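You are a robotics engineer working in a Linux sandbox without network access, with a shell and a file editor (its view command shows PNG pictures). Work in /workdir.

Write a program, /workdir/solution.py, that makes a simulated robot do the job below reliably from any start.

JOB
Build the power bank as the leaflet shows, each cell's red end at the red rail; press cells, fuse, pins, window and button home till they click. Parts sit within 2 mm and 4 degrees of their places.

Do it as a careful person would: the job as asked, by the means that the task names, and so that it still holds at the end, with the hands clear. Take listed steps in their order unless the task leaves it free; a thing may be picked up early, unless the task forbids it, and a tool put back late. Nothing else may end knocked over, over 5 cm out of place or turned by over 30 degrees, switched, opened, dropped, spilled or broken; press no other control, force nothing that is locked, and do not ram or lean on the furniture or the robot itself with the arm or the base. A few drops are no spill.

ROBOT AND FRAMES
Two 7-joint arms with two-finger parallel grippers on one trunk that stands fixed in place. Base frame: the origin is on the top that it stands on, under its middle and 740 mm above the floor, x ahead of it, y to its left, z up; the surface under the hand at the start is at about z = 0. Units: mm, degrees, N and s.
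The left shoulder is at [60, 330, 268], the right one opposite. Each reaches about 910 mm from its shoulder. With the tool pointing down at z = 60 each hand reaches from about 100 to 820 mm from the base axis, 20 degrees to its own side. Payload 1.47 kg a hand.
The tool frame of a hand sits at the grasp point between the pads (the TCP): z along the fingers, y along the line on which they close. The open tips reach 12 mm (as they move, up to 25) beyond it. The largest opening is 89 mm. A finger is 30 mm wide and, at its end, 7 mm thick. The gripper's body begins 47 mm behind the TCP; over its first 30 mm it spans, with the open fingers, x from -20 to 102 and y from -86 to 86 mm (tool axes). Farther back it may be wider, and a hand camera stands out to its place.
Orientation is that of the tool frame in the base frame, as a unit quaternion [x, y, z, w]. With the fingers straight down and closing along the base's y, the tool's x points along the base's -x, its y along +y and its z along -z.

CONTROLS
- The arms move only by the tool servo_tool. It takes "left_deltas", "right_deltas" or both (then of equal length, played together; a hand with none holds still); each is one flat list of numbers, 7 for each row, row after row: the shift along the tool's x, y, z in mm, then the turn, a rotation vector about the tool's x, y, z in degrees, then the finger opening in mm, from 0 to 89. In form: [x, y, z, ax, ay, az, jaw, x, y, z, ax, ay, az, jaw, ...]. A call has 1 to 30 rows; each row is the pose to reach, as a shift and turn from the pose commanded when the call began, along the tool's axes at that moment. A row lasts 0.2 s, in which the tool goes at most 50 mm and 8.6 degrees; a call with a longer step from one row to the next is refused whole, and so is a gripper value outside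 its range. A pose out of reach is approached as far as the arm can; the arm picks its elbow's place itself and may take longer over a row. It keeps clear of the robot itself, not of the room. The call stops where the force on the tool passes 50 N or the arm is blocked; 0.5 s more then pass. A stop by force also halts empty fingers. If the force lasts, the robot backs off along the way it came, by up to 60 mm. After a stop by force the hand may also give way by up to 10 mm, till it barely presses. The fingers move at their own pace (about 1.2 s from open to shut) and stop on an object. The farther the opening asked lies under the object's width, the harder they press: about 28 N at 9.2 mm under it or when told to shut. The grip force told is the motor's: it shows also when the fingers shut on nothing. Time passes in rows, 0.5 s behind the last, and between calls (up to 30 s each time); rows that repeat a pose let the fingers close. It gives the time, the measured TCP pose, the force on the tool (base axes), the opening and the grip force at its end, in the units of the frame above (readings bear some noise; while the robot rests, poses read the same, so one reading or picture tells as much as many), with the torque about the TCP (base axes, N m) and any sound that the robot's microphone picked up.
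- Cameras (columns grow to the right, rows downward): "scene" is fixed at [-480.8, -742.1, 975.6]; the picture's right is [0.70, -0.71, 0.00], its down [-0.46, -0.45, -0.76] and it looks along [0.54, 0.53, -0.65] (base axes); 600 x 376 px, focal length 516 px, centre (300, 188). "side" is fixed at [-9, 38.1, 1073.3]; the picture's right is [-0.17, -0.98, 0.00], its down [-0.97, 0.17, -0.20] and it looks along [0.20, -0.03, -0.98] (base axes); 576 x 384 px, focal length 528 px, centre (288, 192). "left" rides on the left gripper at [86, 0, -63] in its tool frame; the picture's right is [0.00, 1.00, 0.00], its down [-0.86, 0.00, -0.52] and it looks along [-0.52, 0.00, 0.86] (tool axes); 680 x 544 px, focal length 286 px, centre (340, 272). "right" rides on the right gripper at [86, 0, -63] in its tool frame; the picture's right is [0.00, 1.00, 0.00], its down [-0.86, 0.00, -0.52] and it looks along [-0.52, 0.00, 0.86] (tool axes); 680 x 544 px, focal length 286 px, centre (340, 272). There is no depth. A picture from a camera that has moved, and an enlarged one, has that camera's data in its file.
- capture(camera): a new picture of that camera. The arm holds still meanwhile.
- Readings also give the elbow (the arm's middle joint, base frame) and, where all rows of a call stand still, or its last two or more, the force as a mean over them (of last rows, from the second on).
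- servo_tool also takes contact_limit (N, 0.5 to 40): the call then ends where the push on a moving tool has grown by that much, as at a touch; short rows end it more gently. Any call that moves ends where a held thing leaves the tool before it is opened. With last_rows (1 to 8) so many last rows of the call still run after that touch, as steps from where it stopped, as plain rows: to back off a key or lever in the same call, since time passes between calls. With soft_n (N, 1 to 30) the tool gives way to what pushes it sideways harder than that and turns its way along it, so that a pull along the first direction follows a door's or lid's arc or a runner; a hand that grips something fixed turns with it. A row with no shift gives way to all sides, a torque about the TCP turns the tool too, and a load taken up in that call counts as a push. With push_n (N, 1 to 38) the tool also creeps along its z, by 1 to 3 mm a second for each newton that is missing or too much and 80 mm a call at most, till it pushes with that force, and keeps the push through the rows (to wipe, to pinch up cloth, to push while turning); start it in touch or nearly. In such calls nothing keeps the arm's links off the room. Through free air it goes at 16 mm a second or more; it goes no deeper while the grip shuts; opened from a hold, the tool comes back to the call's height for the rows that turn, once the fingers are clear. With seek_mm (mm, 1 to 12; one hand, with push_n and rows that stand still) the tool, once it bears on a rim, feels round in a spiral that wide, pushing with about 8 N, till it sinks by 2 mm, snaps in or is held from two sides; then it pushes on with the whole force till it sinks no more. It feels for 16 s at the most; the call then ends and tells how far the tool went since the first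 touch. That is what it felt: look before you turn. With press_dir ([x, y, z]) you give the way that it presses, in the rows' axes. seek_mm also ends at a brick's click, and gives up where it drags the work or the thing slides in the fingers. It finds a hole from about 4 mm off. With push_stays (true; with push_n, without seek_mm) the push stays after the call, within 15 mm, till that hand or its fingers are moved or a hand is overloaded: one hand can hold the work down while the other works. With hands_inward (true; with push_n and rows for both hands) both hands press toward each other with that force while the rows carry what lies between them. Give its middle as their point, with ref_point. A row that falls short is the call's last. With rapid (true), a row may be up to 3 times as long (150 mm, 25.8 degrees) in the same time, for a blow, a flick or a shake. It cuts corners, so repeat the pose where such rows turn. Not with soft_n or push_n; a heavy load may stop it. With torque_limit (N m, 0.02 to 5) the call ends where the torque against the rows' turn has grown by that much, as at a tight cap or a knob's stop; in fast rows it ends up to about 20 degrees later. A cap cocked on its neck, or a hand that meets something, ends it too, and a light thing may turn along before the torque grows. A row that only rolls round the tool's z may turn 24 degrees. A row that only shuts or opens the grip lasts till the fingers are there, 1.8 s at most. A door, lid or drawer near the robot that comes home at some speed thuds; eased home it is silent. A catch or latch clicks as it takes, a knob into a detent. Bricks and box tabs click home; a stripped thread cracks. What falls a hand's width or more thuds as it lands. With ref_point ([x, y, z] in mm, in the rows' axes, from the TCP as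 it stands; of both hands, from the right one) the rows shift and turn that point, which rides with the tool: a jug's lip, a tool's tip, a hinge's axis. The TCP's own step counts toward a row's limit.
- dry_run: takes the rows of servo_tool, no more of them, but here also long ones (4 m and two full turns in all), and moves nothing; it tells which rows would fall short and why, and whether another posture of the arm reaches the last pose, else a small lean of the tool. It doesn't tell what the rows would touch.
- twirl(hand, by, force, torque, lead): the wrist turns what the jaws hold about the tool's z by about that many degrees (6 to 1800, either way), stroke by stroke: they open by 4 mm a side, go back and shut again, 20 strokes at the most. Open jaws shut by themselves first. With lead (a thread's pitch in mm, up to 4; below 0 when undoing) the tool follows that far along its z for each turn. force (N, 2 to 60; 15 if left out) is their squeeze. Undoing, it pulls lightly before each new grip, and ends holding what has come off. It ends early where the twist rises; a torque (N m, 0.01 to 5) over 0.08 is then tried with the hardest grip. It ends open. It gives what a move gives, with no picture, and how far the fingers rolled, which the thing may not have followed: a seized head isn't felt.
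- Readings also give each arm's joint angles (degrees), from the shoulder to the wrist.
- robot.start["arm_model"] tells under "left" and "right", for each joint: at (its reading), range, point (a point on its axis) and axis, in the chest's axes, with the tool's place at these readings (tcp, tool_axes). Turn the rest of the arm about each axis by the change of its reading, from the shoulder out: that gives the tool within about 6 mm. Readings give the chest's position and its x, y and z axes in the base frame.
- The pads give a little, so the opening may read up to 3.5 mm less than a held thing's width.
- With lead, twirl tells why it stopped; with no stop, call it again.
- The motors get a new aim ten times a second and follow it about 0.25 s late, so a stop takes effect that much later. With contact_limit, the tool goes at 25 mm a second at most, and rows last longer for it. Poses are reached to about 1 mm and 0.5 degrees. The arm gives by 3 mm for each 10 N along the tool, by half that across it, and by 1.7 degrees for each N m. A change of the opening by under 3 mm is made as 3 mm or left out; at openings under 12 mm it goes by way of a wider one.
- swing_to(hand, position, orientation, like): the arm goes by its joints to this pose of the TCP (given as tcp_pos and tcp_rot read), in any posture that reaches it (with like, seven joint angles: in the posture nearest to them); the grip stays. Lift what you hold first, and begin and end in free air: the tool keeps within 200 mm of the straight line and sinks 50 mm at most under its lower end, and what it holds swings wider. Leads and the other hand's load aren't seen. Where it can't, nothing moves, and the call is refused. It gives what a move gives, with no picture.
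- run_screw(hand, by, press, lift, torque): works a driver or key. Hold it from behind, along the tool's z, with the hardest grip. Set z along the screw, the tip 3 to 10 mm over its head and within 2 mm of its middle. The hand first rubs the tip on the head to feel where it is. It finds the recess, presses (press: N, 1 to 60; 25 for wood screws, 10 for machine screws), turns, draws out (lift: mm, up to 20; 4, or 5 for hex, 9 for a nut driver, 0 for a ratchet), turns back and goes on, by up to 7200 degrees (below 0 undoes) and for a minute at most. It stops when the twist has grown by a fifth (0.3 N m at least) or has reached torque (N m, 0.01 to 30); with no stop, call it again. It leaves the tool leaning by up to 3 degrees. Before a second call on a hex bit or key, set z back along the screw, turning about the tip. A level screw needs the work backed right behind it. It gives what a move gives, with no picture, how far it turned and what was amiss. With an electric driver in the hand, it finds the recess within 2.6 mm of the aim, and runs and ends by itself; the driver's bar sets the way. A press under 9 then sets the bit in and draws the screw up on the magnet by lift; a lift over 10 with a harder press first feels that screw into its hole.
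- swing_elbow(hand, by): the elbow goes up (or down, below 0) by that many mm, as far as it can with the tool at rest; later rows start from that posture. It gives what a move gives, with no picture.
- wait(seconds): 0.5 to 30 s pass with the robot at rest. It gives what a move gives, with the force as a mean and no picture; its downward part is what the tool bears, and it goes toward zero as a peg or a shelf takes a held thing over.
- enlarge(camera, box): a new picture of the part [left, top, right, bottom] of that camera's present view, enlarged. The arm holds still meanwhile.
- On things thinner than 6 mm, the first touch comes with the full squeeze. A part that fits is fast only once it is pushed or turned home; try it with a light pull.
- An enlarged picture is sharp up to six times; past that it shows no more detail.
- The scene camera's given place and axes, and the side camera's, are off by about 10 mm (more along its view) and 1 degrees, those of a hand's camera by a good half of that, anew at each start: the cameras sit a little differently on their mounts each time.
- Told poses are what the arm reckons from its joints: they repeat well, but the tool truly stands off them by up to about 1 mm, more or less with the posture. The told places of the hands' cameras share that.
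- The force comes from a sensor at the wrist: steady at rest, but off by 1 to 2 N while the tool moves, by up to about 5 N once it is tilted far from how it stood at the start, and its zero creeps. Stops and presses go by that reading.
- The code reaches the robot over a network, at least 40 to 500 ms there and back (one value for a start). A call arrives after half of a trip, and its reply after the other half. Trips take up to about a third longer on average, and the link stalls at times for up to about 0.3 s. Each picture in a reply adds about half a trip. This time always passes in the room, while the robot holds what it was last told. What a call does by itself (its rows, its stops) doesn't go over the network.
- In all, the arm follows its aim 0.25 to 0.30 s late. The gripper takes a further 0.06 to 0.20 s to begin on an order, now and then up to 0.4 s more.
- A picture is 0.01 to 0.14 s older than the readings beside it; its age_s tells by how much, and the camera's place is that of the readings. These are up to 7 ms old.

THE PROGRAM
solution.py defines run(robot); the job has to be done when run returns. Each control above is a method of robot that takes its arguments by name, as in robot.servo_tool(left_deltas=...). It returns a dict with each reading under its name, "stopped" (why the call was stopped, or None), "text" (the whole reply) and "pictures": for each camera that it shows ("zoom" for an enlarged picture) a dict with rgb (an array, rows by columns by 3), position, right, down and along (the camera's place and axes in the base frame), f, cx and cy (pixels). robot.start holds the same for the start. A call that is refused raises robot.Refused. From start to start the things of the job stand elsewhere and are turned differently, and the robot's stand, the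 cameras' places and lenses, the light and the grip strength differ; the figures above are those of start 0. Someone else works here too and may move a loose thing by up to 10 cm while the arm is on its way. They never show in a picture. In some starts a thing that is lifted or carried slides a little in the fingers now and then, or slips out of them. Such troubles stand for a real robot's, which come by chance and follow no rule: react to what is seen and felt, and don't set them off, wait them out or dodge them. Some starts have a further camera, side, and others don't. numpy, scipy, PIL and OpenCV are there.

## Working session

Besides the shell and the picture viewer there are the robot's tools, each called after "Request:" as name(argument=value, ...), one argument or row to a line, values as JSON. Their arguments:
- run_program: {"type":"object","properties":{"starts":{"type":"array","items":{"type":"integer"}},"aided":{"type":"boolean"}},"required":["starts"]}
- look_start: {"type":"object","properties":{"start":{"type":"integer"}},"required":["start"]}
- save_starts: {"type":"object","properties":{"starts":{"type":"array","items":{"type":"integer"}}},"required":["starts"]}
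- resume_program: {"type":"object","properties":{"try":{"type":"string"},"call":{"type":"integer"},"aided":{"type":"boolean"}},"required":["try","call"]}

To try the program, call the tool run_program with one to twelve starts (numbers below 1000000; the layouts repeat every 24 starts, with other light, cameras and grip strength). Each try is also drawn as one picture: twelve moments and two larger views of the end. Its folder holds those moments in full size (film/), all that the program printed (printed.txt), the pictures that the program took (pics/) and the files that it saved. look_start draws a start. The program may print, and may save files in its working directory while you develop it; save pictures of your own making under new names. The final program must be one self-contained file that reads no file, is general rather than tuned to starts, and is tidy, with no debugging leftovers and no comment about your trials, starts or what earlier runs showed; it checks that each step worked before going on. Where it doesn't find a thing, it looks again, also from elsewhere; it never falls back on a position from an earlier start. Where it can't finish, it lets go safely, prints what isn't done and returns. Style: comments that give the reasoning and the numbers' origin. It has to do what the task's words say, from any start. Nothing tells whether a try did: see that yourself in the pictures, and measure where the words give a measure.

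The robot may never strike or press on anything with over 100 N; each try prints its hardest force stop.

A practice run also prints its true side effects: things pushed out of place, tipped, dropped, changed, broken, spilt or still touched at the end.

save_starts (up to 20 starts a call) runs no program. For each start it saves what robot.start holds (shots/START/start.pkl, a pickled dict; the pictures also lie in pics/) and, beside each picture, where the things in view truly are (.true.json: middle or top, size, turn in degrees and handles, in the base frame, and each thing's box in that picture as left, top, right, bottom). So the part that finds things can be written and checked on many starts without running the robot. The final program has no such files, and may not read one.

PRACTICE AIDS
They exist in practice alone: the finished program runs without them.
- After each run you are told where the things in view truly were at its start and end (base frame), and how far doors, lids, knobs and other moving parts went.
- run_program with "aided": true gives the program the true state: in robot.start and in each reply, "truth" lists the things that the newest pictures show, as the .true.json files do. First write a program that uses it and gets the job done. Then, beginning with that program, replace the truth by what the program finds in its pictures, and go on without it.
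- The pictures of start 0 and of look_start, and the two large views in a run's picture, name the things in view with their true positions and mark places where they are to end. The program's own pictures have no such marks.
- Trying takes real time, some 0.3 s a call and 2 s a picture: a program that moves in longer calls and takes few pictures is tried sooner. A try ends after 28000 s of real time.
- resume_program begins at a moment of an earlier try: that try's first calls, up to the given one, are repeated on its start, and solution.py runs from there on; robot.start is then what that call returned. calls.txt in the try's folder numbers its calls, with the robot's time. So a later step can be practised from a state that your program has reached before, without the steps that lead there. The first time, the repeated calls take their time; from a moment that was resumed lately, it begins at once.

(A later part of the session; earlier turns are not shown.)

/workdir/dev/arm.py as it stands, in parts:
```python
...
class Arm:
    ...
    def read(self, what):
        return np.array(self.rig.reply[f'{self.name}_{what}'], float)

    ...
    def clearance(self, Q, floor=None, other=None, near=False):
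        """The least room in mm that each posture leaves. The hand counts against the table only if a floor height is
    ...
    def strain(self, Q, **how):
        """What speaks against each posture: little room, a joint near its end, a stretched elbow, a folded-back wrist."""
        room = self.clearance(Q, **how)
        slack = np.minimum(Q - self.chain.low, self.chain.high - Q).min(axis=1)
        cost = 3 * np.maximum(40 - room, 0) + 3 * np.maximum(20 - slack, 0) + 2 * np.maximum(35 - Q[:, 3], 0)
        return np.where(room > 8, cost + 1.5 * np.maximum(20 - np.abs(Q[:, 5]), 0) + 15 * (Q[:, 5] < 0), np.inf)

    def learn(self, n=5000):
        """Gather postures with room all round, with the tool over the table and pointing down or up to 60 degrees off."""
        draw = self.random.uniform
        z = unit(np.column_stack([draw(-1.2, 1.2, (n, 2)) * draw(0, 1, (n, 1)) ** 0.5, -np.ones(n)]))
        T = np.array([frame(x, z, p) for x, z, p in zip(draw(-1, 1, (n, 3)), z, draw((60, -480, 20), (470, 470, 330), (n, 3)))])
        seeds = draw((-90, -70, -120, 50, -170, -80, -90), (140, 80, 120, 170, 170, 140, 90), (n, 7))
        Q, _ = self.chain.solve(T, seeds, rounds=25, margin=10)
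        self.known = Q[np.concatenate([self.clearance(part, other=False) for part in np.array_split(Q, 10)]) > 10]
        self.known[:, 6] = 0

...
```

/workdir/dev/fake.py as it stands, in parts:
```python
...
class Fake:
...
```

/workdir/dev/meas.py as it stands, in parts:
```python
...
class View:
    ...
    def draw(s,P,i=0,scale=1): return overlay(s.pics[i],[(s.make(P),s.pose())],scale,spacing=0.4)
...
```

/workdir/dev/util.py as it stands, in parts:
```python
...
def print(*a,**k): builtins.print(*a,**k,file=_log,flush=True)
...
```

```bash
cd /workdir; cat dev/shapes.py dev/eye.py dev/x1.py dev/util.py dev/build.py
```

```text
#IMPORTS
from arm import *
#END
import functools

# The things' shapes in mm, measured in close pictures. Each frame is the case's once the part is at its place: x towards
# the fuse holder, y towards the red rail, z up.
SIDES = (-1, 1)
BAYS = -72.05 + 22.2 * np.arange(6)
CORNERS = [(96.5 * a, 28.0 * b) for a in SIDES for b in SIDES]


def mark(x, y, z, colour, weight=1.0):
    """A patch or an opening in a level face."""
    return box(x, y, (z, z + 0.04), colour, weight=weight)


def hole(radius, at, z, colour='edge', weight=1.0):
    return rod(radius, (z, z + 0.04), colour, at=at, weight=weight)


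CASE = ([box((-86, 86), (-41, 41), (0, 3)), box((-84.6, 51.5), (33.2, 37.6), (3, 18), 'red', bevel=0.5),
         box((-84.6, 51.5), (-37.6, -33.2), (3, 18), bevel=0.5), box((81.4, 84.6), (-36, 36), (3, 14), bevel=0.5),
         box((52, 54.2), (-35.5, 35.8), (3, 9)), box((55, 81), (2.7, 13.3), (3, 10.9)),
         box((55, 81), (2.7, 13.3), (10.9, 11), 'white', corner=1), mark((60.5, 75.5), (7.07, 8.93), 11, 'edge')]
        + [box((54.2, 81.4), y, (3, 9)) for y in ((-35.5, -33.5), (-0.2, 1.8), (13.9, 15.9), (33.8, 35.8))]
        + [box((86 * a, 104 * a), (-41, 41), (0, 12), 'grey', bevel=0.3, corner=3) for a in SIDES]
        + [box((-86, 86), (38 * a, 41 * a), (0, 12), 'grey', bevel=0.3, weight=0.3) for a in SIDES]
        + [hole(2.87, at, 12, 'black') for at in CORNERS]
        + [box((x - 1.5, x + 1.5), (-33.2, 33.2), (3, 12), bevel=0.4) for x in np.r_[BAYS - 11.1, BAYS[-1] + 11.1]]
        + [box((x - 1.4, x + 1.4), (y - 1.4, y + 1.4), (12, 25)) for x in (-83.15, 50.05) for y in (-27.9, -12.1, 12.1, 27.9)]
        + [mark((x - a, x + a), (y - b, y + b), 3, 'white') for x in BAYS
           for y, a, b in ((21.85, 5.93, 1.33), (21.85, 1.33, 5.93), (-18.5, 3.28, 1.55))])
LID = ([box((-87.9, 87.9), (-41, 41), (0, 18), 'grey', bevel=0.5, corner=3),
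        box((-47.6, 7.6), (-6.5, 6.5), (17, 27.3), 'edge', bevel=0.8, corner=1.5),
        mark((60, 75.9), (-25.75, -9.8), 18, 'edge', 2), hole(3.2, (67.9, 18.05), 18, weight=2)]
       + [box((84 * a, 104 * a), (-41, 41), (0, 3.5), 'grey', bevel=0.3, corner=3) for a in SIDES]
       + [hole(3.3, at, 3.5) for at in CORNERS])
BOARD = ([box((-13, 13), (-16, 16), (0, 8), 'pcb', bevel=0.4), box((-9, 9), (-6.5, 6), (8, 14), 'black', bevel=0.4),
          box((-12.5, -4.5), (7.7, 15.7), (8, 15), 'grey', bevel=0.8)]
         + [box((0.7 * a, 12.2 * a), (-16, -8), (8, 14), 'metal', bevel=0.2) for a in SIDES])
TORCH = [box((-13, 13), (-8, 8), (0, 15), 'white', bevel=0.8), box((-9.5, 9.5), (4.5, 8.2), (11, 15.2), 'yellow', bevel=0.6, weight=2)]
FUSE = ([box((-9.5, 9.5), (-2.5, 2.5), (0, 12.2), 'yellow', bevel=0.6)]
        + [box((2.15 * a, 7.1 * a), (-0.4, 0.4), (-6.4, 0.5), 'edge') for a in SIDES])
CELL = [rod(9, (-32.5, 22.5), 'green'), rod(9, (22.5, 32.5), 'red', weight=1.5)]
PAD = [box((-67, 67), (-6, 6), (0, 5), 'white', bevel=0.4)]
PIN = [rod(7, (0, 14), 'orange', bevel=1), rod(2.5, (-11, 1), 'orange', bevel=0.6, weight=1.5)]
WINDOW = [box((-12, 12), (-12, 12), (0, 5), 'edge', bevel=0.5, corner=1), mark((-8.9, 8.9), (-8.9, 8.9), 5, 'black', 2),
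          box((-7.5, 7.5), (-7.5, 7.5), (-4.5, 0.5), 'edge')]
BUTTON = [rod(7.5, (0, 9.3), 'red', bevel=1), rod(2.8, (-3.3, 1), 'red', bevel=0.4)]


def tray(a, b):
    """A tray with these half sides: its floor is 4 mm high, its rim 9."""
    return ([box((-a, a), (-b, b), (0, 4), corner=6)]
            + [box((s * (a - 3), s * a), (5 - b, b - 5), (0, 9), 'edge', weight=0.3) for s in SIDES]
            + [box((5 - a, a - 5), (s * (b - 3), s * b), (0, 9), 'edge', weight=0.3) for s in SIDES])


def stand(x, y, a, b, top):
    """A white stand on a tray; only its top is bright enough to go by."""
    return [box((x - a, x + a), (y - b, y + b), (4, top - 0.1)), box((x - a, x + a), (y - b, y + b), (top - 0.1, top), 'white', corner=min(a, b) / 4)]


PARTS_TRAY = tray(115, 125) + sum([stand(-71.5, -45 + 45 * k, 10, 10, 16) for k in range(4)]
                                  + [stand(-71.5, -90, 13, 13, 9), stand(-19.5, -90, 12, 12, 9), stand(-19.5, -35, 12, 12, 12)]
                                  + [stand(55.5 + 22 * a, -89 + 36 * k + 9 * b, 4, 1.5, 9) for k in range(6) for a in SIDES for b in SIDES], [])
LID_TRAY = tray(113, 112) + sum([stand(x, 40 * a, 12, 3, 11) for x in (-75, -30) for a in SIDES], [])


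def tongue(half, y, z, corner):
    """A black plate whose two corners at the far end are rounded."""
    rim = [(half - corner + corner * np.cos(a), z[1] - corner + corner * np.sin(a)) for a in np.linspace(0, np.pi / 2, 4)]
    return Solid(np.array([(s * x, v, w) for x, w in [*rim, (half, z[0])] for s in SIDES for v in y]), 'black')


@functools.lru_cache(None)
def fingers(gap):
    """The fingers at this opening, in the tool frame: pad, plate, rib and the linkage behind them."""
    tip, half = tip_reach(gap), gap / 2 + 0.15
    return [solid for a in SIDES for solid in (
        tongue(14.7, (a * half, a * (half + 3)), (tip - 37.5, tip - 1.2), 2.9),
        tongue(16, (a * (half + 2), a * (half + 6.9)), (tip - 39.8, tip), 3.8),
        tongue(7.8, (a * (half + 6), a * (half + 13.9)), (tip - 45, tip - 7.9), 5.5),
        box((-17, 19), (a * (half + 2), a * (half + 24)), (tip - 75, tip - 37)))]
#IMPORTS
from shapes import *
#END

ON_TABLE = stiffness((10, 10, 0.3), (0.02, 0.02, 10))


def told_camera(shot):
    axes = np.array([shot['right'], shot['down'], shot['along']]).T
    return pose(Rotation.from_matrix(axes).as_matrix(), shot['position'])


class Hand(Arm):
    """An arm with its camera."""

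    def __init__(self, rig, name):
        super().__init__(rig, name)
        self.lens = rig.robot.start['pictures'][name]
        self.told_mount = self.mount = inv(self.T) @ told_camera(self.lens)
        self.finger_pictures = []

    def develop(self, shot):
        # the camera's axes are told with more digits than the tool's quaternion
        tool = pose((told_camera(shot) @ inv(self.told_mount))[:3, :3], self.T[:3, 3])
        screens = [(fingers(round(hand.gap, 1)), T) for hand, T in ((self, tool), (self.other, self.other.T))]
        pic = Picture(shot, tool @ self.mount, screens)
        pic.tool = tool
        keep(self, shot, pic)  #DEV
        return pic

    def enlarged(self, box):
        return self.rig.call('enlarge', camera=self.name, box=[int(round(v)) for v in box])['pictures']['zoom']

    def picture(self, points=None):
        """A picture of the whole view, or enlarged (up to six times) to just hold these points."""
        if points is None:
            return self.develop(self.rig.call('capture', camera=self.name)['pictures'][self.name])
        size = np.array(self.lens['rgb'].shape[1::-1])
        c = apply(inv(self.T @ self.mount), points)
        pixels = np.clip((self.lens['cx'], self.lens['cy']) + self.lens['f'] * c[:, :2] / np.maximum(c[:, 2:], 1), 0, size)
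        low, high = pixels.min(axis=0), pixels.max(axis=0)
        half = size / 2 * np.clip(((high - low) / size).max(), 1 / 6, 1)
        middle = np.clip((low + high) / 2, half, size - half)
        return self.develop(self.enlarged([*(middle - half), *(middle + half)]))

    def panorama(self):
        """The whole view at twice the detail, from four enlarged quarters."""
        h, w = self.lens['rgb'].shape[:2]
        tiles = [[self.enlarged([u, v, u + w / 2, v + h / 2]) for u in (0, w / 2)] for v in (0, h / 2)]
        return self.develop({**tiles[0][0], 'rgb': np.vstack([np.hstack([tile['rgb'] for tile in row]) for row in tiles])})

    def facing(self, point, far, yaw, tilt, above=0.2):
        """The tool pose from which the camera sees the point from that far, above the fingers in its picture."""
        axes = down(yaw, tilt)
        return pose(axes, np.asarray(point, float) - axes @ apply(self.mount, far * unit((0, -above, 1))))

    def go_to_any(self, poses):
        """Go to the one of these poses that is easiest to reach."""
        self.other.park()
        _, run, _ = self.postures([[T] for T in poses], tries=8, floor=CLUTTER_TOP)
        for k in list(dict.fromkeys(run))[:3]:
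            try:
                return self.travel([poses[k]])
            except NoWay:
                pass
        raise NoWay(f'no viewpoint for the {self.name} camera')

    def find_fingers(self):
        """Place the camera by the two finger tips, seen against the bare wall ahead."""
        self.park()
        self.travel([pose(down(0, -38), self.T[:3, 3])])
        for jaw in (89, 20):
            self.set_jaw(jaw)
            solids = fingers(round(self.gap, 1))
            if jaw == 89:
                pic = self.picture()
                pic.screens = []
                cube = np.array([(x, y, z) for x, y, _ in lattice(14, 2) for z in range(-14, 15, 2)]) @ pic.tool[:3, :3].T
                T = match(solids, [pic.tool], [pic], cube, blur=1.5)[0][1]
                self.mount = inv(T) @ pic.T
            tips = [s.points for s in solids[1::4]]
            for points in tips if jaw == 89 else [np.vstack(tips)]:
                pic = self.picture(apply(self.T, np.vstack([points + d for d in (-6, 6)])))
                pic.screens, pic.solids = [], solids
                self.finger_pictures.append(pic)
        self.calibrate()

    def calibrate(self, case=None, pics=()):
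        """Fit the camera's place on the hand to the finger pictures and, with the case's pose, to pictures of the case."""
        case = first = np.eye(4) if case is None else case
        prior = np.zeros((12, 12))
        prior[:6, :6], prior[6:, 6:] = stiffness(8, 0.7), ON_TABLE                # the cameras sit off by about that much
        views = self.finger_pictures + list(pics)
        slack = np.zeros((len(views), 6))
        for reach in (3, 2, 1.5, 1, 0.7, 0.7):
            terms = []
            for pic, own in zip(views, slack):
                pic.T = pic.tool @ self.mount
                on_case = pic in pics
                T = moved(case, own) if on_case else pic.tool
                A, offset, weight, _ = edge_terms(pic, CASE if on_case else pic.solids, T, reach)
                R = pic.T[:3, :3]
                by_mount = -A @ np.block([[R, np.cross(R.T, T[:3, 3] - pic.eye).T], [np.zeros((3, 3)), R]])
                terms.append((np.hstack([by_mount, A * on_case]), A * on_case, offset, weight))
            drift = np.r_[offset_of(inv(self.told_mount) @ self.mount, np.eye(4)), offset_of(case, first)]
            step, own = solve_edges(terms, prior, drift, slack, reach / 2)
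            self.mount, case, slack = self.mount @ moved(np.eye(4), step[:6]), moved(case, step[6:]), slack + own
        for pic in views:
            pic.T = pic.tool @ self.mount
        print(self.name, 'mount', (self.mount - self.told_mount)[:3, 3], np.degrees(drift[3:6]), 'slack', slack[:, :3].std(0))  #DEV
        return case
def find_case(pic):
    best=(0,None)
    for c,l,w,a in patches(pic,'red',18):
        if l>90 and w<25 and 50<c[0]<400:
            f=match(CASE,[pose(turn(EZ,a+b+d),c)@shift(16.5,-35.4,-18) for b in(0,180) for d in(-2,0,2)],[pic],lattice(12,2),blur=1.5)[0]
            print('rail',c,l,w,a,f[0])
            if f[0]>best[0]: best=f
    return fit(CASE,best[1],[pic],ON_TABLE)[0]
def run(robot):
    rig=Rig(robot,Hand); L,R=rig.arms
    TAG[0]='f'
    for h in (R,L): h.find_fingers(); h.set_jaw(89)
    for h in (R,L):
        TAG[0]='over'
        h.go_to_any([h.facing((220,-90,0),300,y,t,0.1) for y in range(-180,180,30) for t in (15,25)])
        case=find_case(h.picture()); print(case[:3,3]); pics=[]
        TAG[0]='case'
        for y in (0,90,180,270):
            try: h.go_to_any([h.facing(case[:3,3],190,y+d,t) for d in(-30,0,30) for t in (-10,0,10)])
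            except NoWay: print('noway',y); continue
            p=h.picture(apply(case,[(x,yy,10) for x in(-112,112) for yy in(-49,49)])); pics.append(p)
        case=h.calibrate(case,pics); print(case[:3,3],rig.reply['clock'])
        TAG[0]='sur'
        for P in ([(260,-300,0)] if h is R else [(260,-40,0),(260,170,0),(250,340,0)]):
            h.go_to_any([h.facing(P,270,y,t,0.1) for y in range(-180,180,30) for t in (15,25)]); h.panorama(); print(h.T[:3,3],h.q)
    if SIDE:
        TAG[0]='side'; L.set_jaw(30); L.travel([pose(down(0,-45),(330,60,200))])
        L.parked=True
        P=apply(L.T,(0,0,10))
        opts=[R.facing(P,170,y,t) for y in (0,) for t in (0,)]
        for d in ((0,-1,0),(0,-1,.5),(.7,-.7,-.3),(.7,-.7,.6)):
            d=unit(d); poses=[]
            for x in np.random.default_rng(0).normal(size=(24,3)):
                C=frame(x,-d,P+d*170)@spin(EX,-11); poses.append(C@inv(R.mount))
            try: R.go_to_any(poses)
            except NoWay: print('noway',d); continue
            R.picture(P+32*np.vstack([np.eye(3),-np.eye(3)]))
    print(rig.reply['clock'])
SIDE=False
import pickle,time,builtins,os
np.set_printoptions(precision=2,suppress=True,linewidth=200)
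_log=open('log.txt','w')
def print(*a,**k): builtins.print(*a,**k,file=_log,flush=True)
KNOWN=('clock','left_','right_','chest','left joints','right joints')
def brief(r,h,tag=''):
    t=[l for l in r['text'].split('\n') if not l.startswith(KNOWN)]
    print(tag,round(r['clock'],1),h,r[h+'_tcp_pos'],'F',r[h+'_force'],'gap',r[h+'_finger_gap'],r[h+'_finger_force'],t or '')
_n=[0]; TAG=['']
def keep(hand,shot,pic):
    _n[0]+=1; name=f'p{_n[0]:03d}_{hand.name[0]}_{TAG[0]}'
    d={k:v for k,v in shot.items() if k!='rgb'}; d.update(tool=pic.tool,mount=hand.mount,told=hand.told_mount,gap=hand.gap,oT=hand.other.T,ogap=hand.other.gap,hand=hand.name)
    pickle.dump(d,open(name+'.pkl','wb')); cv2.imwrite(name+'.png',shot['rgb'][...,::-1]); pic.name=name
import sys,re
out=''
for f in sys.argv[1:]:
    s=open(f'/workdir/dev/{f}.py').read()
    s=re.sub(r'#IMPORTS.*?#END\n','',s,flags=re.S)
    out+=s+'\n\n'
open('/workdir/solution.py','w').write(out)
```

```bash
cd /workdir/dev; cat dv.py meas.py mont.py fake.py dry.py t2.py ../truth.py; ls ../shots/2 ../shots/2/pics ../runs/015_start2 ../runs/015_start2/*/ | head -120
```

```text
import sys,glob,pickle
sys.path.insert(0,'/workdir/dev')
from vis import *
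np.set_printoptions(precision=2,suppress=True,linewidth=200)
def load(f): return pickle.load(open(f,'rb'))
MOUNT=pose(np.column_stack([EY,turn(EY,-31.14)@-EX,turn(EY,-31.14)@EZ]),(86.2,0,-62.7))
def told(p): return pose(Rotation.from_matrix(np.array([p['right'],p['down'],p['along']]).T).as_matrix(),p['position'])
def tool(p):
    T=told(p)@inv(MOUNT); T[:3,3]=p['T'][:3,3]; return T
def overlay(pic,things,scale=1,col=(255,0,255),spacing=0.7):
    im=cv2.resize(pic.rgb,None,fx=scale,fy=scale,interpolation=cv2.INTER_CUBIC) if scale!=1 else pic.rgb.copy()
    for i,(solids,T) in enumerate(things):
        w,px,n,k=visible_outline(pic,solids,T,spacing,[t for j,t in enumerate(things) if j!=i])
        for u in (px+0.5)*scale-0.5:
            im[int(round(u[1])),int(round(u[0]))]=col
    return im
def show(ims,cols=3,f='/tmp/a.png'):
    h=max(i.shape[0] for i in ims); w=max(i.shape[1] for i in ims)
    rows=-(-len(ims)//cols); W=np.zeros((rows*h,cols*w,3),np.uint8)
    for k,i in enumerate(ims): W[k//cols*h:k//cols*h+i.shape[0],k%cols*w:k%cols*w+i.shape[1]]=i
    cv2.imwrite(f,W[...,::-1])
def rect(pic,T,z,xr,yr,s=3,grid=20):
    x,y=np.meshgrid(np.arange(xr[0],xr[1],1/s),np.arange(yr[1],yr[0],-1/s))
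    im=sample(pic.rgb,pic.project(apply(T,np.dstack([x,y,0*x+z])))).copy()
    for g in range(int(np.ceil(xr[0]/grid))*grid,int(xr[1]),grid):
        u=int((g-xr[0])*s); im[::4,u]=(255,255,0); cv2.putText(im,str(g),(u+2,12),0,.4,(255,0,255),1)
    for g in range(int(np.ceil(yr[0]/grid))*grid+grid,int(yr[1]),grid):
        v=int((yr[1]-g)*s); im[v,::4]=(255,255,0); cv2.putText(im,str(g),(2,v-2),0,.4,(255,0,255),1)
    return im
def lp(f,mount=None):
    f=f[:-4]; d=load(f+'.pkl'); d['rgb']=cv2.imread(f+'.png')[...,::-1].copy(); d['T']=d['tool']
    pic=Picture(d,d['tool']@(d['mount'] if mount is None else mount)); pic.tool=d['tool']; pic.d=d; pic.name=f.split('/')[-1]; return pic
from dv import *
def hit(pic,solids,T,reach,alts,screens=()):
    A,off,w,piece=edge_terms(pic,solids,T,reach,screens)
    g=A[:,:3]@T[:3,:3]; J=np.zeros((len(w),len(alts)))
    for i,alt in enumerate(alts):
        for k in set(piece):
            if alt[k].points.shape!=solids[k].points.shape or np.abs(alt[k].points.sum(0)-solids[k].points.sum(0)).max()+abs((alt[k].points**2).sum()-(solids[k].points**2).sum())>1e-6:
                m=piece==k; J[m,i]=((g[m]@alt[k].points.T).max(1)-(g[m]@solids[k].points.T).max(1))/0.05
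    return A,J,off,w
def cam_link(Tc,origin):
    R=Tc[:3,:3]; d=origin-Tc[:3,3]
    return -np.block([[R,np.cross(R.T,d).T],[np.zeros((3,3)),R]])
class Var:
    def __init__(s,T,prior): s.T=s.T0=T; s.prior=prior
class View:
    def __init__(s,make,obj,mount,shots,rigid=False,screens=()):
        s.make,s.obj,s.mount,s.shots,s.rigid,s.screens=make,obj,mount,shots,rigid,screens; s.pics=[Picture(p,np.eye(4)) for p in shots]; s.slack=np.zeros(6)
    def pose(s): return tool(s.shots[0]) if s.obj is None else moved(s.obj.T,s.slack)
    def draw(s,P,i=0,scale=1): return overlay(s.pics[i],[(s.make(P),s.pose())],scale,spacing=0.4)
def measure(P,names,views,reaches=(3,2,1.5,1,.8,.6,.6,.5),sd=1.5,verbose=True):
    P=dict(P); P0=dict(P); n=len(names); V=[]
    for v in views:
        for x in (v.obj,v.mount):
            if x is not None and not any(x is y for y in V): V.append(x)
    at={id(x):n+6*i for i,x in enumerate(V)}; N=n+6*len(V)
    for reach in reaches:
        cache={}; terms=[]; prior=np.zeros((N,N)); drift=np.zeros(N)
        prior[:n,:n]=np.eye(n)/sd**2; drift[:n]=[P[k]-P0[k] for k in names]
        for x in V: o=at[id(x)]; prior[o:o+6,o:o+6]=x.prior; drift[o:o+6]=offset_of(x.T,x.T0) if not getattr(x,'cam',0) else offset_of(inv(x.T0)@x.T,np.eye(4))
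        for v in views:
            if v.make not in cache:
                class Spy(dict):
                    used=set()
                    def __getitem__(s,k): s.used.add(k); return dict.__getitem__(s,k)
                sp=Spy(P); solids=v.make(sp); cache[v.make]=solids,[v.make({**P,k:P[k]+0.05}) if k in sp.used else solids for k in names]
            solids,alts=cache[v.make]; rows=[]; T=v.pose()
            for p,pic in zip(v.shots,v.pics):
                pic.T=(T if v.obj is None else tool(p))@v.mount.T; A,J,off,w=hit(pic,solids,T,reach,alts,v.screens)
                F=np.zeros((len(w),N)); F[:,:n]=J
                if v.obj is not None: o=at[id(v.obj)]; F[:,o:o+6]=A
                o=at[id(v.mount)]; F[:,o:o+6]=A@cam_link(pic.T,T[:3,3]); rows.append((F,A*(v.obj is not None),off,w))
            terms.append([np.concatenate(x) for x in zip(*rows)])
        step,own=solve_edges(terms,prior,drift,np.array([v.slack for v in views]),reach/2)
        for i,k in enumerate(names): P[k]+=step[i]
        for x in V:
            d=step[at[id(x)]:][:6]; x.T=x.T@moved(np.eye(4),d) if getattr(x,'cam',0) else moved(x.T,d)
        for v,d in zip(views,own): v.slack=v.slack+d
    if verbose:
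        print({k:round(float(P[k]),2) for k in names})
        for x in V:
            if getattr(x,'cam',0):
                if x.prior[0,0]<100: print(' mount',(x.T-MOUNT)[:3,3],Rotation.from_matrix(MOUNT[:3,:3].T@x.T[:3,:3]).as_rotvec(degrees=True))
            else: print(' T',x.T[:3,3],Rotation.from_matrix(x.T[:3,:3]).as_euler('ZYX',degrees=True),'slack',np.std([v.slack[:3] for v in views if v.obj is x],axis=0))
    return P
def Mount(T=MOUNT,free=True):
    m=Var(T,stiffness(10,2) if free else stiffness(1e-3,1e-4)); m.cam=1; return m
import sys,cv2,numpy as np
# mont.py out cols scale files...  (suffix :r rotates 180)
out,cols,sc=sys.argv[1],int(sys.argv[2]),float(sys.argv[3])
ims=[]
for f in sys.argv[4:]:
    r=f.endswith(':r'); im=cv2.imread(f[:-2] if r else f)
    if r: im=im[::-1,::-1]
    im=cv2.resize(im,None,fx=sc,fy=sc,interpolation=cv2.INTER_AREA if sc<1 else cv2.INTER_CUBIC); ims.append(im)
h=max(i.shape[0] for i in ims); w=max(i.shape[1] for i in ims)
rows=-(-len(ims)//cols); W=np.zeros((rows*h,cols*w,3),np.uint8)
for k,i in enumerate(ims): W[k//cols*h:k//cols*h+i.shape[0],k%cols*w:k%cols*w+i.shape[1]]=i
cv2.imwrite(out,W)
import pickle,json,glob,numpy as np
from arm import *
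np.set_printoptions(precision=1,suppress=True,linewidth=200)
class Fake:
    class Refused(Exception): pass
    def __init__(s,n=0):
        s.start=pickle.load(open(f'/workdir/shots/{n}/start.pkl','rb')); s.state=dict(s.start); s.ch={h:Chain(s.start,h) for h in('left','right')}; s.calls=0
        s.start['truth']=[t for f in glob.glob(f'/workdir/shots/{n}/pics/*.true.json') for t in json.load(open(f))['things']]
        s.state.update(stopped=None,text='')
    def put(s,h,q):
        T=s.ch[h].pose_of(q); s.state=dict(s.state); s.state.update({h+'_tcp_pos':T[:3,3],h+'_tcp_rot':Rotation.from_matrix(T[:3,:3]).as_quat(),h+'_joint angles':q}); s.calls+=1; return s.state
    def swing_to(s,hand,position,orientation,like):
        q,ok=s.ch[hand].solve(pose(Rotation.from_quat(orientation).as_matrix(),position),like); assert ok[0]; s.state['clock']+=4; return s.put(hand,q[0])
    def servo_tool(s,**k):
        for h in s.ch:
            if h+'_deltas' in k:
                q=np.array(s.state[h+'_joint angles']); T=s.ch[h].pose_of(q)
                for r in np.reshape(k[h+'_deltas'],(-1,7)):
                    q,ok=s.ch[h].solve(T@pose(Rotation.from_rotvec(r[3:6],degrees=True).as_matrix(),r[:3]),q); q=q[0]; s.state['clock']+=.2
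                s.state[h+'_finger_gap']=r[6]; s.put(h,q)
        return s.state
    def capture(s,camera): return {**s.state,'pictures':{camera:s.shot(camera)}}
    def shot(s,c):
        p=dict(s.start['pictures'][c]); T=lambda st: pose(Rotation.from_quat(st[c+'_tcp_rot']).as_matrix(),st[c+'_tcp_pos'])
        C=T(s.state)@inv(T(s.start))@pose(np.array([p['right'],p['down'],p['along']]).T,p['position']); p.update(right=C[:3,0],down=C[:3,1],along=C[:3,2],position=C[:3,3]); return p
    def enlarge(s,camera,box): return {**s.state,'pictures':{'zoom':s.shot(camera)}}
import sys,os,runpy
from fake import *
os.makedirs('/tmp/dry',exist_ok=True); os.chdir('/tmp/dry')
g={}; exec(open('/workdir/solution.py').read(),g)
g['find_case']=lambda pic: pose(turn(EZ,-90),(213,-70,0)); g['keep']=lambda *a:0
g['Hand'].calibrate=lambda s,case=None,pics=():case; g['match']=lambda s,p,*a,**k:[(1,p[0])]
try: g['run'](Fake(int(sys.argv[1]) if len(sys.argv)>1 else 2))
finally: print(open('log.txt').read())
from fake import *
import time,sys
rng=np.random.default_rng(int(sys.argv[1])); F=Fake(int(sys.argv[1])); rig=Rig(F); L,R=rig.arms; R.park(); L.park()
bad=n=0; t0=time.time(); sw=[0]; o=F.swing_to
def st(**k): sw[0]+=1; return o(**k)
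F.swing_to=st
for k in range(60):
    a=L if rng.random()<.7 else R
    p=rng.uniform((120,-200,25),(400,420,25)) if a is L else rng.uniform((80,-350,25),(350,200,25))
    T=pose(down(rng.uniform(-180,180),rng.choice([0,0,0,15,30])),p); run=[shift(z=70)@T,T]
    try:
        a.other.park()
        c,_,Q=a.postures([run])
        if not len(c): continue
        n+=1; a.travel(run); a.line(T)
    except Failed as e: bad+=1; print(k,a.name,e,p,c[:1],Q[:1],a.q)
print(n,bad,sw,time.time()-t0,F.state['clock'])
import json,glob,sys
for s in range(24):
    seen={}
    for f in glob.glob(f'shots/{s}/pics/*.true.json'):
        for t in json.load(open(f))['things']:
            seen[(t['name'],tuple(t['centre']))]=t
    print('== start',s, [f.split('_')[-1][:-4] for f in glob.glob(f'shots/{s}/pics/*.png')])
    for k in sorted(seen):
        t=seen[k]; print('  ',t['name'],t['centre'],t['size'],'yaw',t['yaw'],'tilt',t['tilt'],t['foot_top_z'],{a:b for a,b in t.items() if a not in('name','centre','size','yaw','tilt','foot_top_z','box')} or '')
../runs/015_start2:
calls.txt
film
film.png
log.txt
p001_l_f.pkl
p001_l_f.png
p002_l_f.pkl
p002_l_f.png
p003_l_f.pkl
p003_l_f.png
p004_l_f.pkl
p004_l_f.png
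p005_r_f.pkl
p005_r_f.png
p006_r_f.pkl
p006_r_f.png
p007_r_f.pkl
p007_r_f.png
p008_r_f.pkl
p008_r_f.png
p009_r_over.pkl
p009_r_over.png
p010_r_case.pkl
p010_r_case.png
p011_r_case.pkl
p011_r_case.png
p012_r_case.pkl
p012_r_case.png
p013_r_case.pkl
p013_r_case.png
p014_r_sur.pkl
p014_r_sur.png
p015_l_over.pkl
p015_l_over.png
p016_l_case.pkl
p016_l_case.png
p017_l_case.pkl
p017_l_case.png
p018_l_case.pkl
p018_l_case.png
p019_l_case.pkl
p019_l_case.png
p020_l_sur.pkl
p020_l_sur.png
p021_l_sur.pkl
p021_l_sur.png
p022_l_sur.pkl
p022_l_sur.png
p023_r_side.pkl
p023_r_side.png
p024_r_side.pkl
p024_r_side.png
p025_r_side.pkl
p025_r_side.png
pics
printed.txt
solution.py

../runs/015_start2/film/:
00_0s.png
01_6s.png
02_19s.png
03_27s.png
04_43s.png
05_49s.png
06_62s.png
07_70s.png
08_83s.png
09_92s.png
10_106s.png
11_107s.png

../runs/015_start2/pics/:
000_left.json
000_left.png
000_right.json
000_right.png
000_scene.json
000_scene.png
000_side.json
000_side.png
005_left.json
005_left.png
006_zoom.json
006_zoom.png
007_zoom.json
007_zoom.png
009_zoom.json
009_zoom.png
014_right.json
014_right.png
015_zoom.json
015_zoom.png
016_zoom.json
016_zoom.png
019_zoom.json
019_zoom.png
024_right.json
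024_right.png
026_zoom.json
026_zoom.png
029_zoom.json
029_zoom.png
031_zoom.json
031_zoom.png
034_zoom.json
034_zoom.png
036_zoom.json
036_zoom.png
037_zoom.json
037_zoom.png
038_zoom.json
038_zoom.png
039_zoom.json
039_zoom.png
045_left.json
045_left.png
047_zoom.json
047_zoom.png
```

View /workdir/start0/pics/000_scene.png

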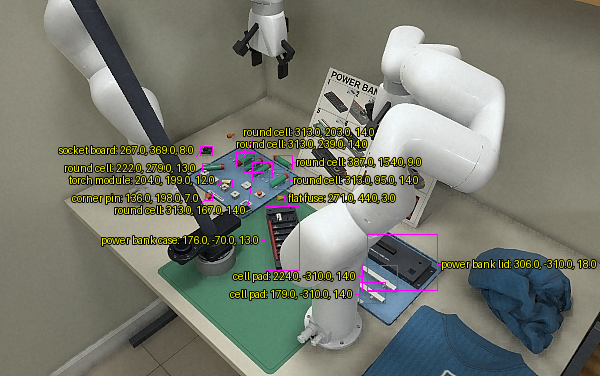

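```bash
cd /workdir; python3 truth.py | cut -c1-150 | head -75; python3 dev/mont.py /tmp/a.png 2 0.7 runs/015_start2/p0{14_r,20_l,21_l,22_l}_sur.png
```

```text
== start 0 ['scene', 'left', 'right', 'side']
   cell pad [179.0, -310.0, 14.0] [134.0, 12.0, 5.0] yaw -90.0 tilt 0 [11.0, 16.0] 
   cell pad [224.0, -310.0, 14.0] [134.0, 12.0, 5.0] yaw -90.0 tilt 0 [11.0, 16.0] 
   corner pin [136.0, 198.0, 7.0] [14.0, 14.0, 25.0] yaw 167.0 tilt 90 [-3.0, 16.0] 
   corner pin [140.0, 374.0, 7.0] [14.0, 14.0, 25.0] yaw -119.0 tilt 90 [0.0, 14.0] 
   corner pin [372.0, 375.0, 7.0] [14.0, 14.0, 25.0] yaw 74.0 tilt 90 [0.0, 14.0] 
   flat fuse [271.0, 44.0, 3.0] [19.0, 5.0, 19.0] yaw 157.0 tilt 90 [0.0, 5.0] 
   power bank case [176.0, -70.0, 13.0] [208.0, 82.0, 25.0] yaw 54.0 tilt 0 [0.0, 25.0] 
   power bank lid [306.0, -310.0, 18.0] [208.0, 82.0, 27.0] yaw -90.0 tilt 0 [4.0, 31.0] 
   round cell [222.0, 279.0, 13.0] [18.0, 65.0, 18.0] yaw -128.0 tilt 11 [2.0, 24.0] 
   round cell [313.0, 95.0, 14.0] [18.0, 65.0, 18.0] yaw -90.0 tilt 0 [5.0, 23.0] 
   round cell [313.0, 167.0, 14.0] [18.0, 65.0, 18.0] yaw -90.0 tilt 0 [5.0, 23.0] 
   round cell [313.0, 203.0, 14.0] [18.0, 65.0, 18.0] yaw -90.0 tilt 0 [5.0, 23.0] 
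   round cell [313.0, 239.0, 14.0] [18.0, 65.0, 18.0] yaw 90.0 tilt 0 [5.0, 23.0] 
   round cell [387.0, 154.0, 9.0] [18.0, 65.0, 18.0] yaw -1.0 tilt 34 [-4.0, 22.0] 
   socket board [267.0, 369.0, 8.0] [26.0, 32.0, 15.0] yaw -138.0 tilt 0 [0.0, 15.0] 
   torch module [204.0, 199.0, 12.0] [26.0, 16.0, 15.0] yaw 125.0 tilt 0 [4.0, 19.0] 
== start 1 ['scene', 'left', 'right', 'side']
   cell pad [183.0, -312.0, 14.0] [134.0, 12.0, 5.0] yaw -90.0 tilt 0 [11.0, 16.0] 
   cell pad [228.0, -312.0, 14.0] [134.0, 12.0, 5.0] yaw -90.0 tilt 0 [11.0, 16.0] 
   corner pin [140.0, 204.0, 10.0] [14.0, 14.0, 25.0] yaw 144.0 tilt 113 [-2.0, 23.0] 
   corner pin [253.0, 164.0, 11.0] [14.0, 14.0, 25.0] yaw 172.0 tilt 90 [4.0, 18.0] 
   corner pin [261.0, 359.0, 7.0] [14.0, 14.0, 25.0] yaw 88.0 tilt 90 [-1.0, 15.0] 
   flat fuse [272.0, 6.0, 3.0] [19.0, 5.0, 19.0] yaw 108.0 tilt 90 [0.0, 5.0] 
   power bank case [197.0, -123.0, 13.0] [208.0, 82.0, 25.0] yaw -8.0 tilt 0 [0.0, 25.0] 
   power bank lid [310.0, -312.0, 18.0] [208.0, 82.0, 27.0] yaw -90.0 tilt 0 [4.0, 31.0] 
   round cell [313.0, 95.0, 14.0] [18.0, 65.0, 18.0] yaw -90.0 tilt 0 [5.0, 23.0] 
   round cell [313.0, 131.0, 14.0] [18.0, 65.0, 18.0] yaw 90.0 tilt 0 [5.0, 23.0] 
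   round cell [313.0, 167.0, 14.0] [18.0, 65.0, 18.0] yaw -90.0 tilt 0 [5.0, 23.0] 
   round cell [313.0, 203.0, 14.0] [18.0, 65.0, 18.0] yaw -90.0 tilt 0 [5.0, 23.0] 
   round cell [313.0, 275.0, 14.0] [18.0, 65.0, 18.0] yaw -90.0 tilt 0 [5.0, 23.0] 
   round cell [340.0, 331.0, 9.0] [18.0, 65.0, 18.0] yaw 73.0 tilt 0 [0.0, 18.0] 
   socket board [171.0, 393.0, 8.0] [26.0, 32.0, 15.0] yaw -129.0 tilt 0 [0.0, 15.0] 
   torch module [216.0, 266.0, 12.0] [26.0, 16.0, 15.0] yaw 81.0 tilt 0 [4.0, 19.0] 
== start 2 ['scene', 'left', 'right', 'side']
   cell pad [191.0, -307.0, 14.0] [134.0, 12.0, 5.0] yaw -89.0 tilt 0 [11.0, 16.0] 
   cell pad [236.0, -306.0, 14.0] [134.0, 12.0, 5.0] yaw -89.0 tilt 0 [11.0, 16.0] 
   corner pin [180.0, 295.0, 11.0] [14.0, 14.0, 25.0] yaw 131.0 tilt 90 [4.0, 18.0] 
   corner pin [187.0, 275.0, 18.0] [14.0, 14.0, 25.0] yaw -125.0 tilt 0 [5.0, 30.0] 
   corner pin [216.0, 305.0, 11.0] [14.0, 14.0, 25.0] yaw -89.0 tilt 93 [4.0, 19.0] 
   flat fuse [292.0, -56.0, 3.0] [19.0, 5.0, 19.0] yaw -19.0 tilt 90 [0.0, 5.0] 
   power bank case [213.0, -70.0, 13.0] [208.0, 82.0, 25.0] yaw -90.0 tilt 0 [0.0, 25.0] 
   power bank lid [318.0, -304.0, 18.0] [208.0, 82.0, 27.0] yaw -89.0 tilt 0 [4.0, 31.0] 
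   round cell [313.0, 95.0, 14.0] [18.0, 65.0, 18.0] yaw -90.0 tilt 0 [5.0, 23.0] 
   round cell [313.0, 131.0, 14.0] [18.0, 65.0, 18.0] yaw 90.0 tilt 0 [5.0, 23.0] 
   round cell [313.0, 167.0, 14.0] [18.0, 65.0, 18.0] yaw -90.0 tilt 0 [5.0, 23.0] 
   round cell [313.0, 203.0, 14.0] [18.0, 65.0, 18.0] yaw -90.0 tilt 0 [5.0, 23.0] 
   round cell [313.0, 239.0, 14.0] [18.0, 65.0, 18.0] yaw 90.0 tilt 0 [5.0, 23.0] 
   round cell [335.0, 386.0, 9.0] [18.0, 65.0, 18.0] yaw 168.0 tilt 0 [0.0, 18.0] 
   socket board [193.0, 397.0, 8.0] [26.0, 32.0, 15.0] yaw -101.0 tilt 0 [0.0, 15.0] 
   torch module [238.0, 350.0, 8.0] [26.0, 16.0, 15.0] yaw 31.0 tilt 0 [0.0, 15.0] 
== start 3 ['scene', 'left', 'right', 'side']
   cell pad [183.0, -312.0, 14.0] [134.0, 12.0, 5.0] yaw -90.0 tilt 0 [11.0, 16.0] 
   cell pad [228.0, -312.0, 14.0] [134.0, 12.0, 5.0] yaw -90.0 tilt 0 [11.0, 16.0] 
   corner pin [150.0, 297.0, 11.0] [14.0, 14.0, 25.0] yaw -52.0 tilt 93 [3.0, 20.0] 
   corner pin [227.0, 318.0, 7.0] [14.0, 14.0, 25.0] yaw 89.0 tilt 90 [-1.0, 15.0] 
   corner pin [359.0, 245.0, 11.0] [14.0, 14.0, 25.0] yaw 173.0 tilt 91 [4.0, 18.0] 
   flat fuse [291.0, -34.0, 3.0] [19.0, 5.0, 19.0] yaw -92.0 tilt 90 [0.0, 5.0] 
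   power bank case [192.0, -67.0, 13.0] [208.0, 82.0, 25.0] yaw -105.0 tilt 0 [0.0, 25.0] 
   power bank lid [310.0, -312.0, 18.0] [208.0, 82.0, 27.0] yaw -90.0 tilt 0 [4.0, 31.0] 
   round cell [275.0, 398.0, 9.0] [18.0, 65.0, 18.0] yaw 4.0 tilt 0 [0.0, 18.0] 
   round cell [313.0, 95.0, 14.0] [18.0, 65.0, 18.0] yaw -90.0 tilt 0 [5.0, 23.0] 
   round cell [313.0, 131.0, 14.0] [18.0, 65.0, 18.0] yaw 90.0 tilt 0 [5.0, 23.0] 
   round cell [313.0, 167.0, 14.0] [18.0, 65.0, 18.0] yaw -90.0 tilt 0 [5.0, 23.0] 
   round cell [313.0, 203.0, 14.0] [18.0, 65.0, 18.0] yaw -90.0 tilt 0 [5.0, 23.0] 
   round cell [387.0, 363.0, 9.0] [18.0, 65.0, 18.0] yaw -37.0 tilt 0 [0.0, 18.0] 
   socket board [238.0, 256.0, 12.0] [26.0, 32.0, 15.0] yaw 39.0 tilt 0 [4.0, 19.0] 
   torch module [178.0, 352.0, 8.0] [26.0, 16.0, 15.0] yaw 17.0 tilt 0 [0.0, 15.0] 
== start 4 ['scene', 'left', 'right', 'side']
   cell pad [183.0, -312.0, 14.0] [134.0, 12.0, 5.0] yaw -90.0 tilt 0 [11.0, 16.0] 
   cell pad [228.0, -312.0, 14.0] [134.0, 12.0, 5.0] yaw -90.0 tilt 0 [11.0, 16.0] 
   corner pin [137.0, 194.0, 9.0] [14.0, 14.0, 25.0] yaw 155.0 tilt 105 [-3.0, 22.0] 
   corner pin [195.0, 293.0, 11.0] [14.0, 14.0, 25.0] yaw -106.0 tilt 90 [1.0, 20.0] 
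   corner pin [336.0, 343.0, 7.0] [14.0, 14.0, 25.0] yaw 158.0 tilt 90 [0.0, 14.0] 
   flat fuse [197.0, 162.0, 7.0] [19.0, 5.0, 19.0] yaw -39.0 tilt 90 [4.0, 9.0] Traceback (most recent call last):
  File "/workdir/truth.py", line 9, in <module>
    t=seen[k]; print('  ',t['name'],t['centre'],t['size'],'yaw',t['yaw'],'tilt',t['tilt'],t['foot_top_z'],{a:b for a,b in t.items() if a not in('name','centre','size','yaw','tilt','foot_top_z','box')} or '')
               ~~~~~^^^^^^^^^^^^^^^^^^^^^^^^^^^^^^^^^^^^^^^^^^^^^^^^^^^^^^^^^^^^^^^^^^^^^^^^^^^^^^^^^^^^^^^^^^^^^^^^^^^^^^^^^^^^^^^^^^^^^^^^^^^^^^^^^^^^^^^^^^^^^^^^^^^^^^^^^^^^^^^^^^^^^^^^^^^^^^^^^^^^^^^^^^^
BrokenPipeError: [Errno 32] Broken pipe
```

View /tmp/a.png

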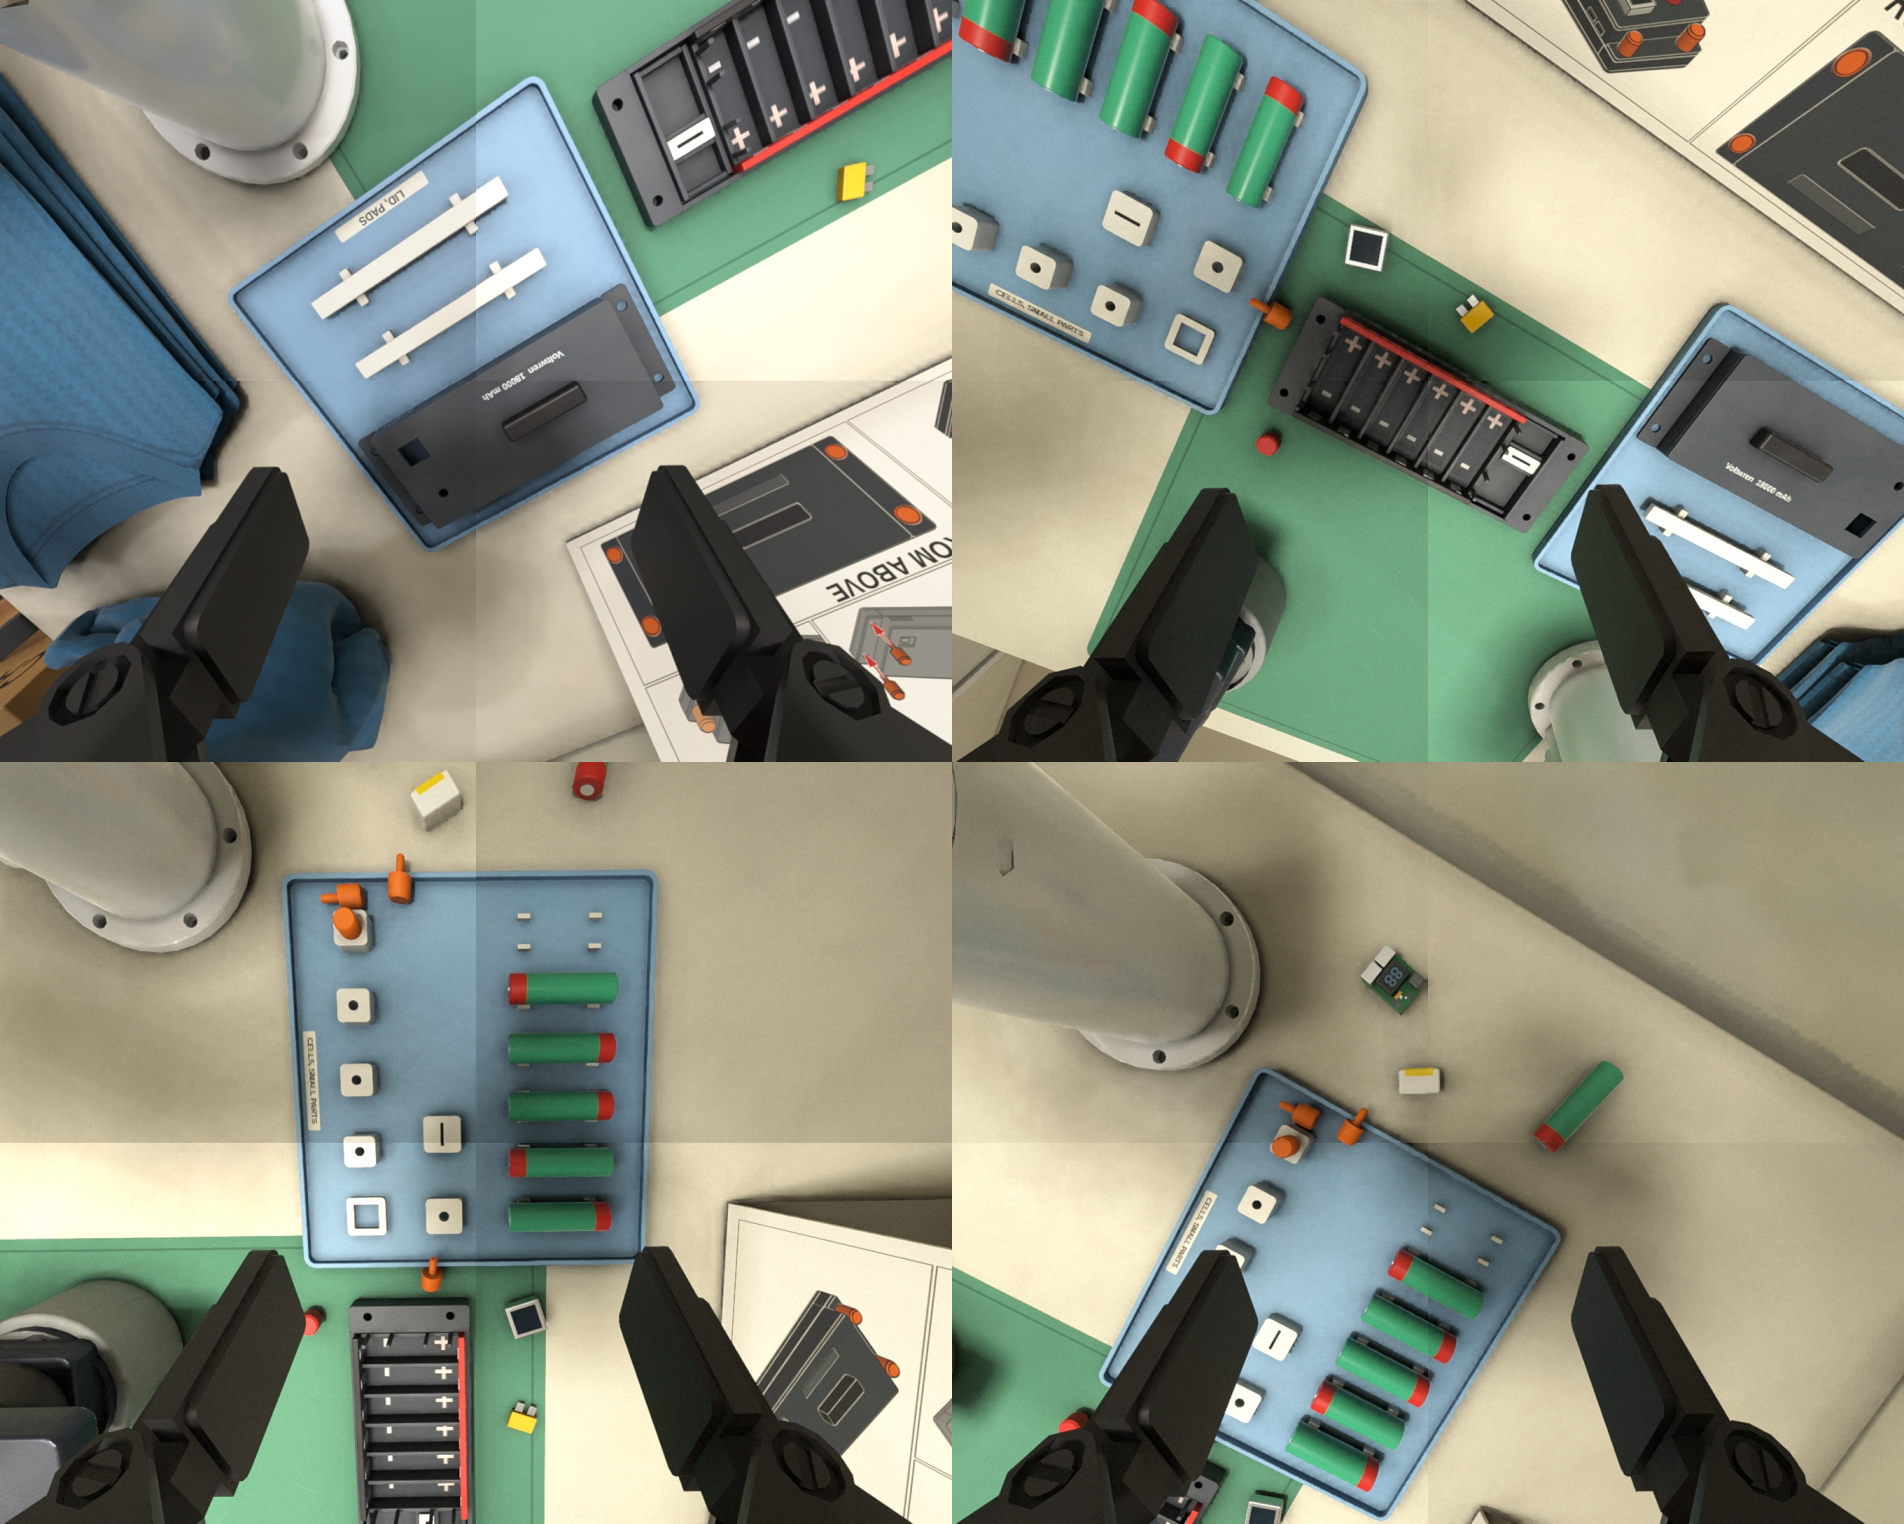

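```bash
cd /workdir/dev; python3 - <<'E'
s=open('arm.py').read()
s=s.replace("""        return np.where(room > 8, cost + 1.5 * np.maximum(20 - np.abs(Q[:, 5]), 0) + 15 * (Q[:, 5] < 0), np.inf)""",
"""        return np.where((room > 8) & (Q[:, 5] > 0), cost + 1.5 * np.maximum(20 - Q[:, 5], 0), np.inf)""")
s=s.replace("a stretched elbow, a folded-back wrist.","a stretched elbow, a straight wrist.")
s=s.replace("seeds = draw((-90, -70, -120, 50, -170, -80, -90)","seeds = draw((-90, -70, -120, 50, -170, 0, -90)")
s=s.replace("""        self.known = Q[np.concatenate([self.clearance(part, other=False) for part in np.array_split(Q, 10)]) > 10]""",
"""        self.known = Q[(np.concatenate([self.clearance(part, other=False) for part in np.array_split(Q, 10)]) > 10) & (Q[:, 5] > 0)]""")
open('arm.py','w').write(s)
E
(python3 t2.py 1 & python3 t2.py 2; wait); python3 -c "
from fake import *
F=Fake(0); c=F.ch['left']; print(c.low,c.high)"
```

```text
36 0 [77] 7.0955047607421875 406.3999999999972
38 0 [61] 7.182303428649902 353.5999999999967
[-175. -116. -175.   -3. -175.  -95. -175.] [175. 118. 175. 181. 175. 178. 175.]
```

```bash
cd /workdir; python3 dev/build.py kin vis arm shapes eye util x1; cd dev; python3 dry.py 3 | tail -8
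```

```text
[ 308.93 -299.55  175.97] [  88.41  -63.58  -67.76  138.94  -37.2    99.42 -128.8 ]
[213. -70.   0.]
[213. -70.   0.] 67.20000000000032
[244.27 -50.1  182.75] [  2.84 -10.13  66.07 129.78  -6.54  56.69 102.08]
[261.18 119.75 176.36] [ -4.91 -27.48  57.18 140.05   5.87  74.45 132.76]
[276.34 296.94 176.01] [-15.3  -38.63  36.33 153.88   3.38  76.25 129.88]
71.40000000000038
```

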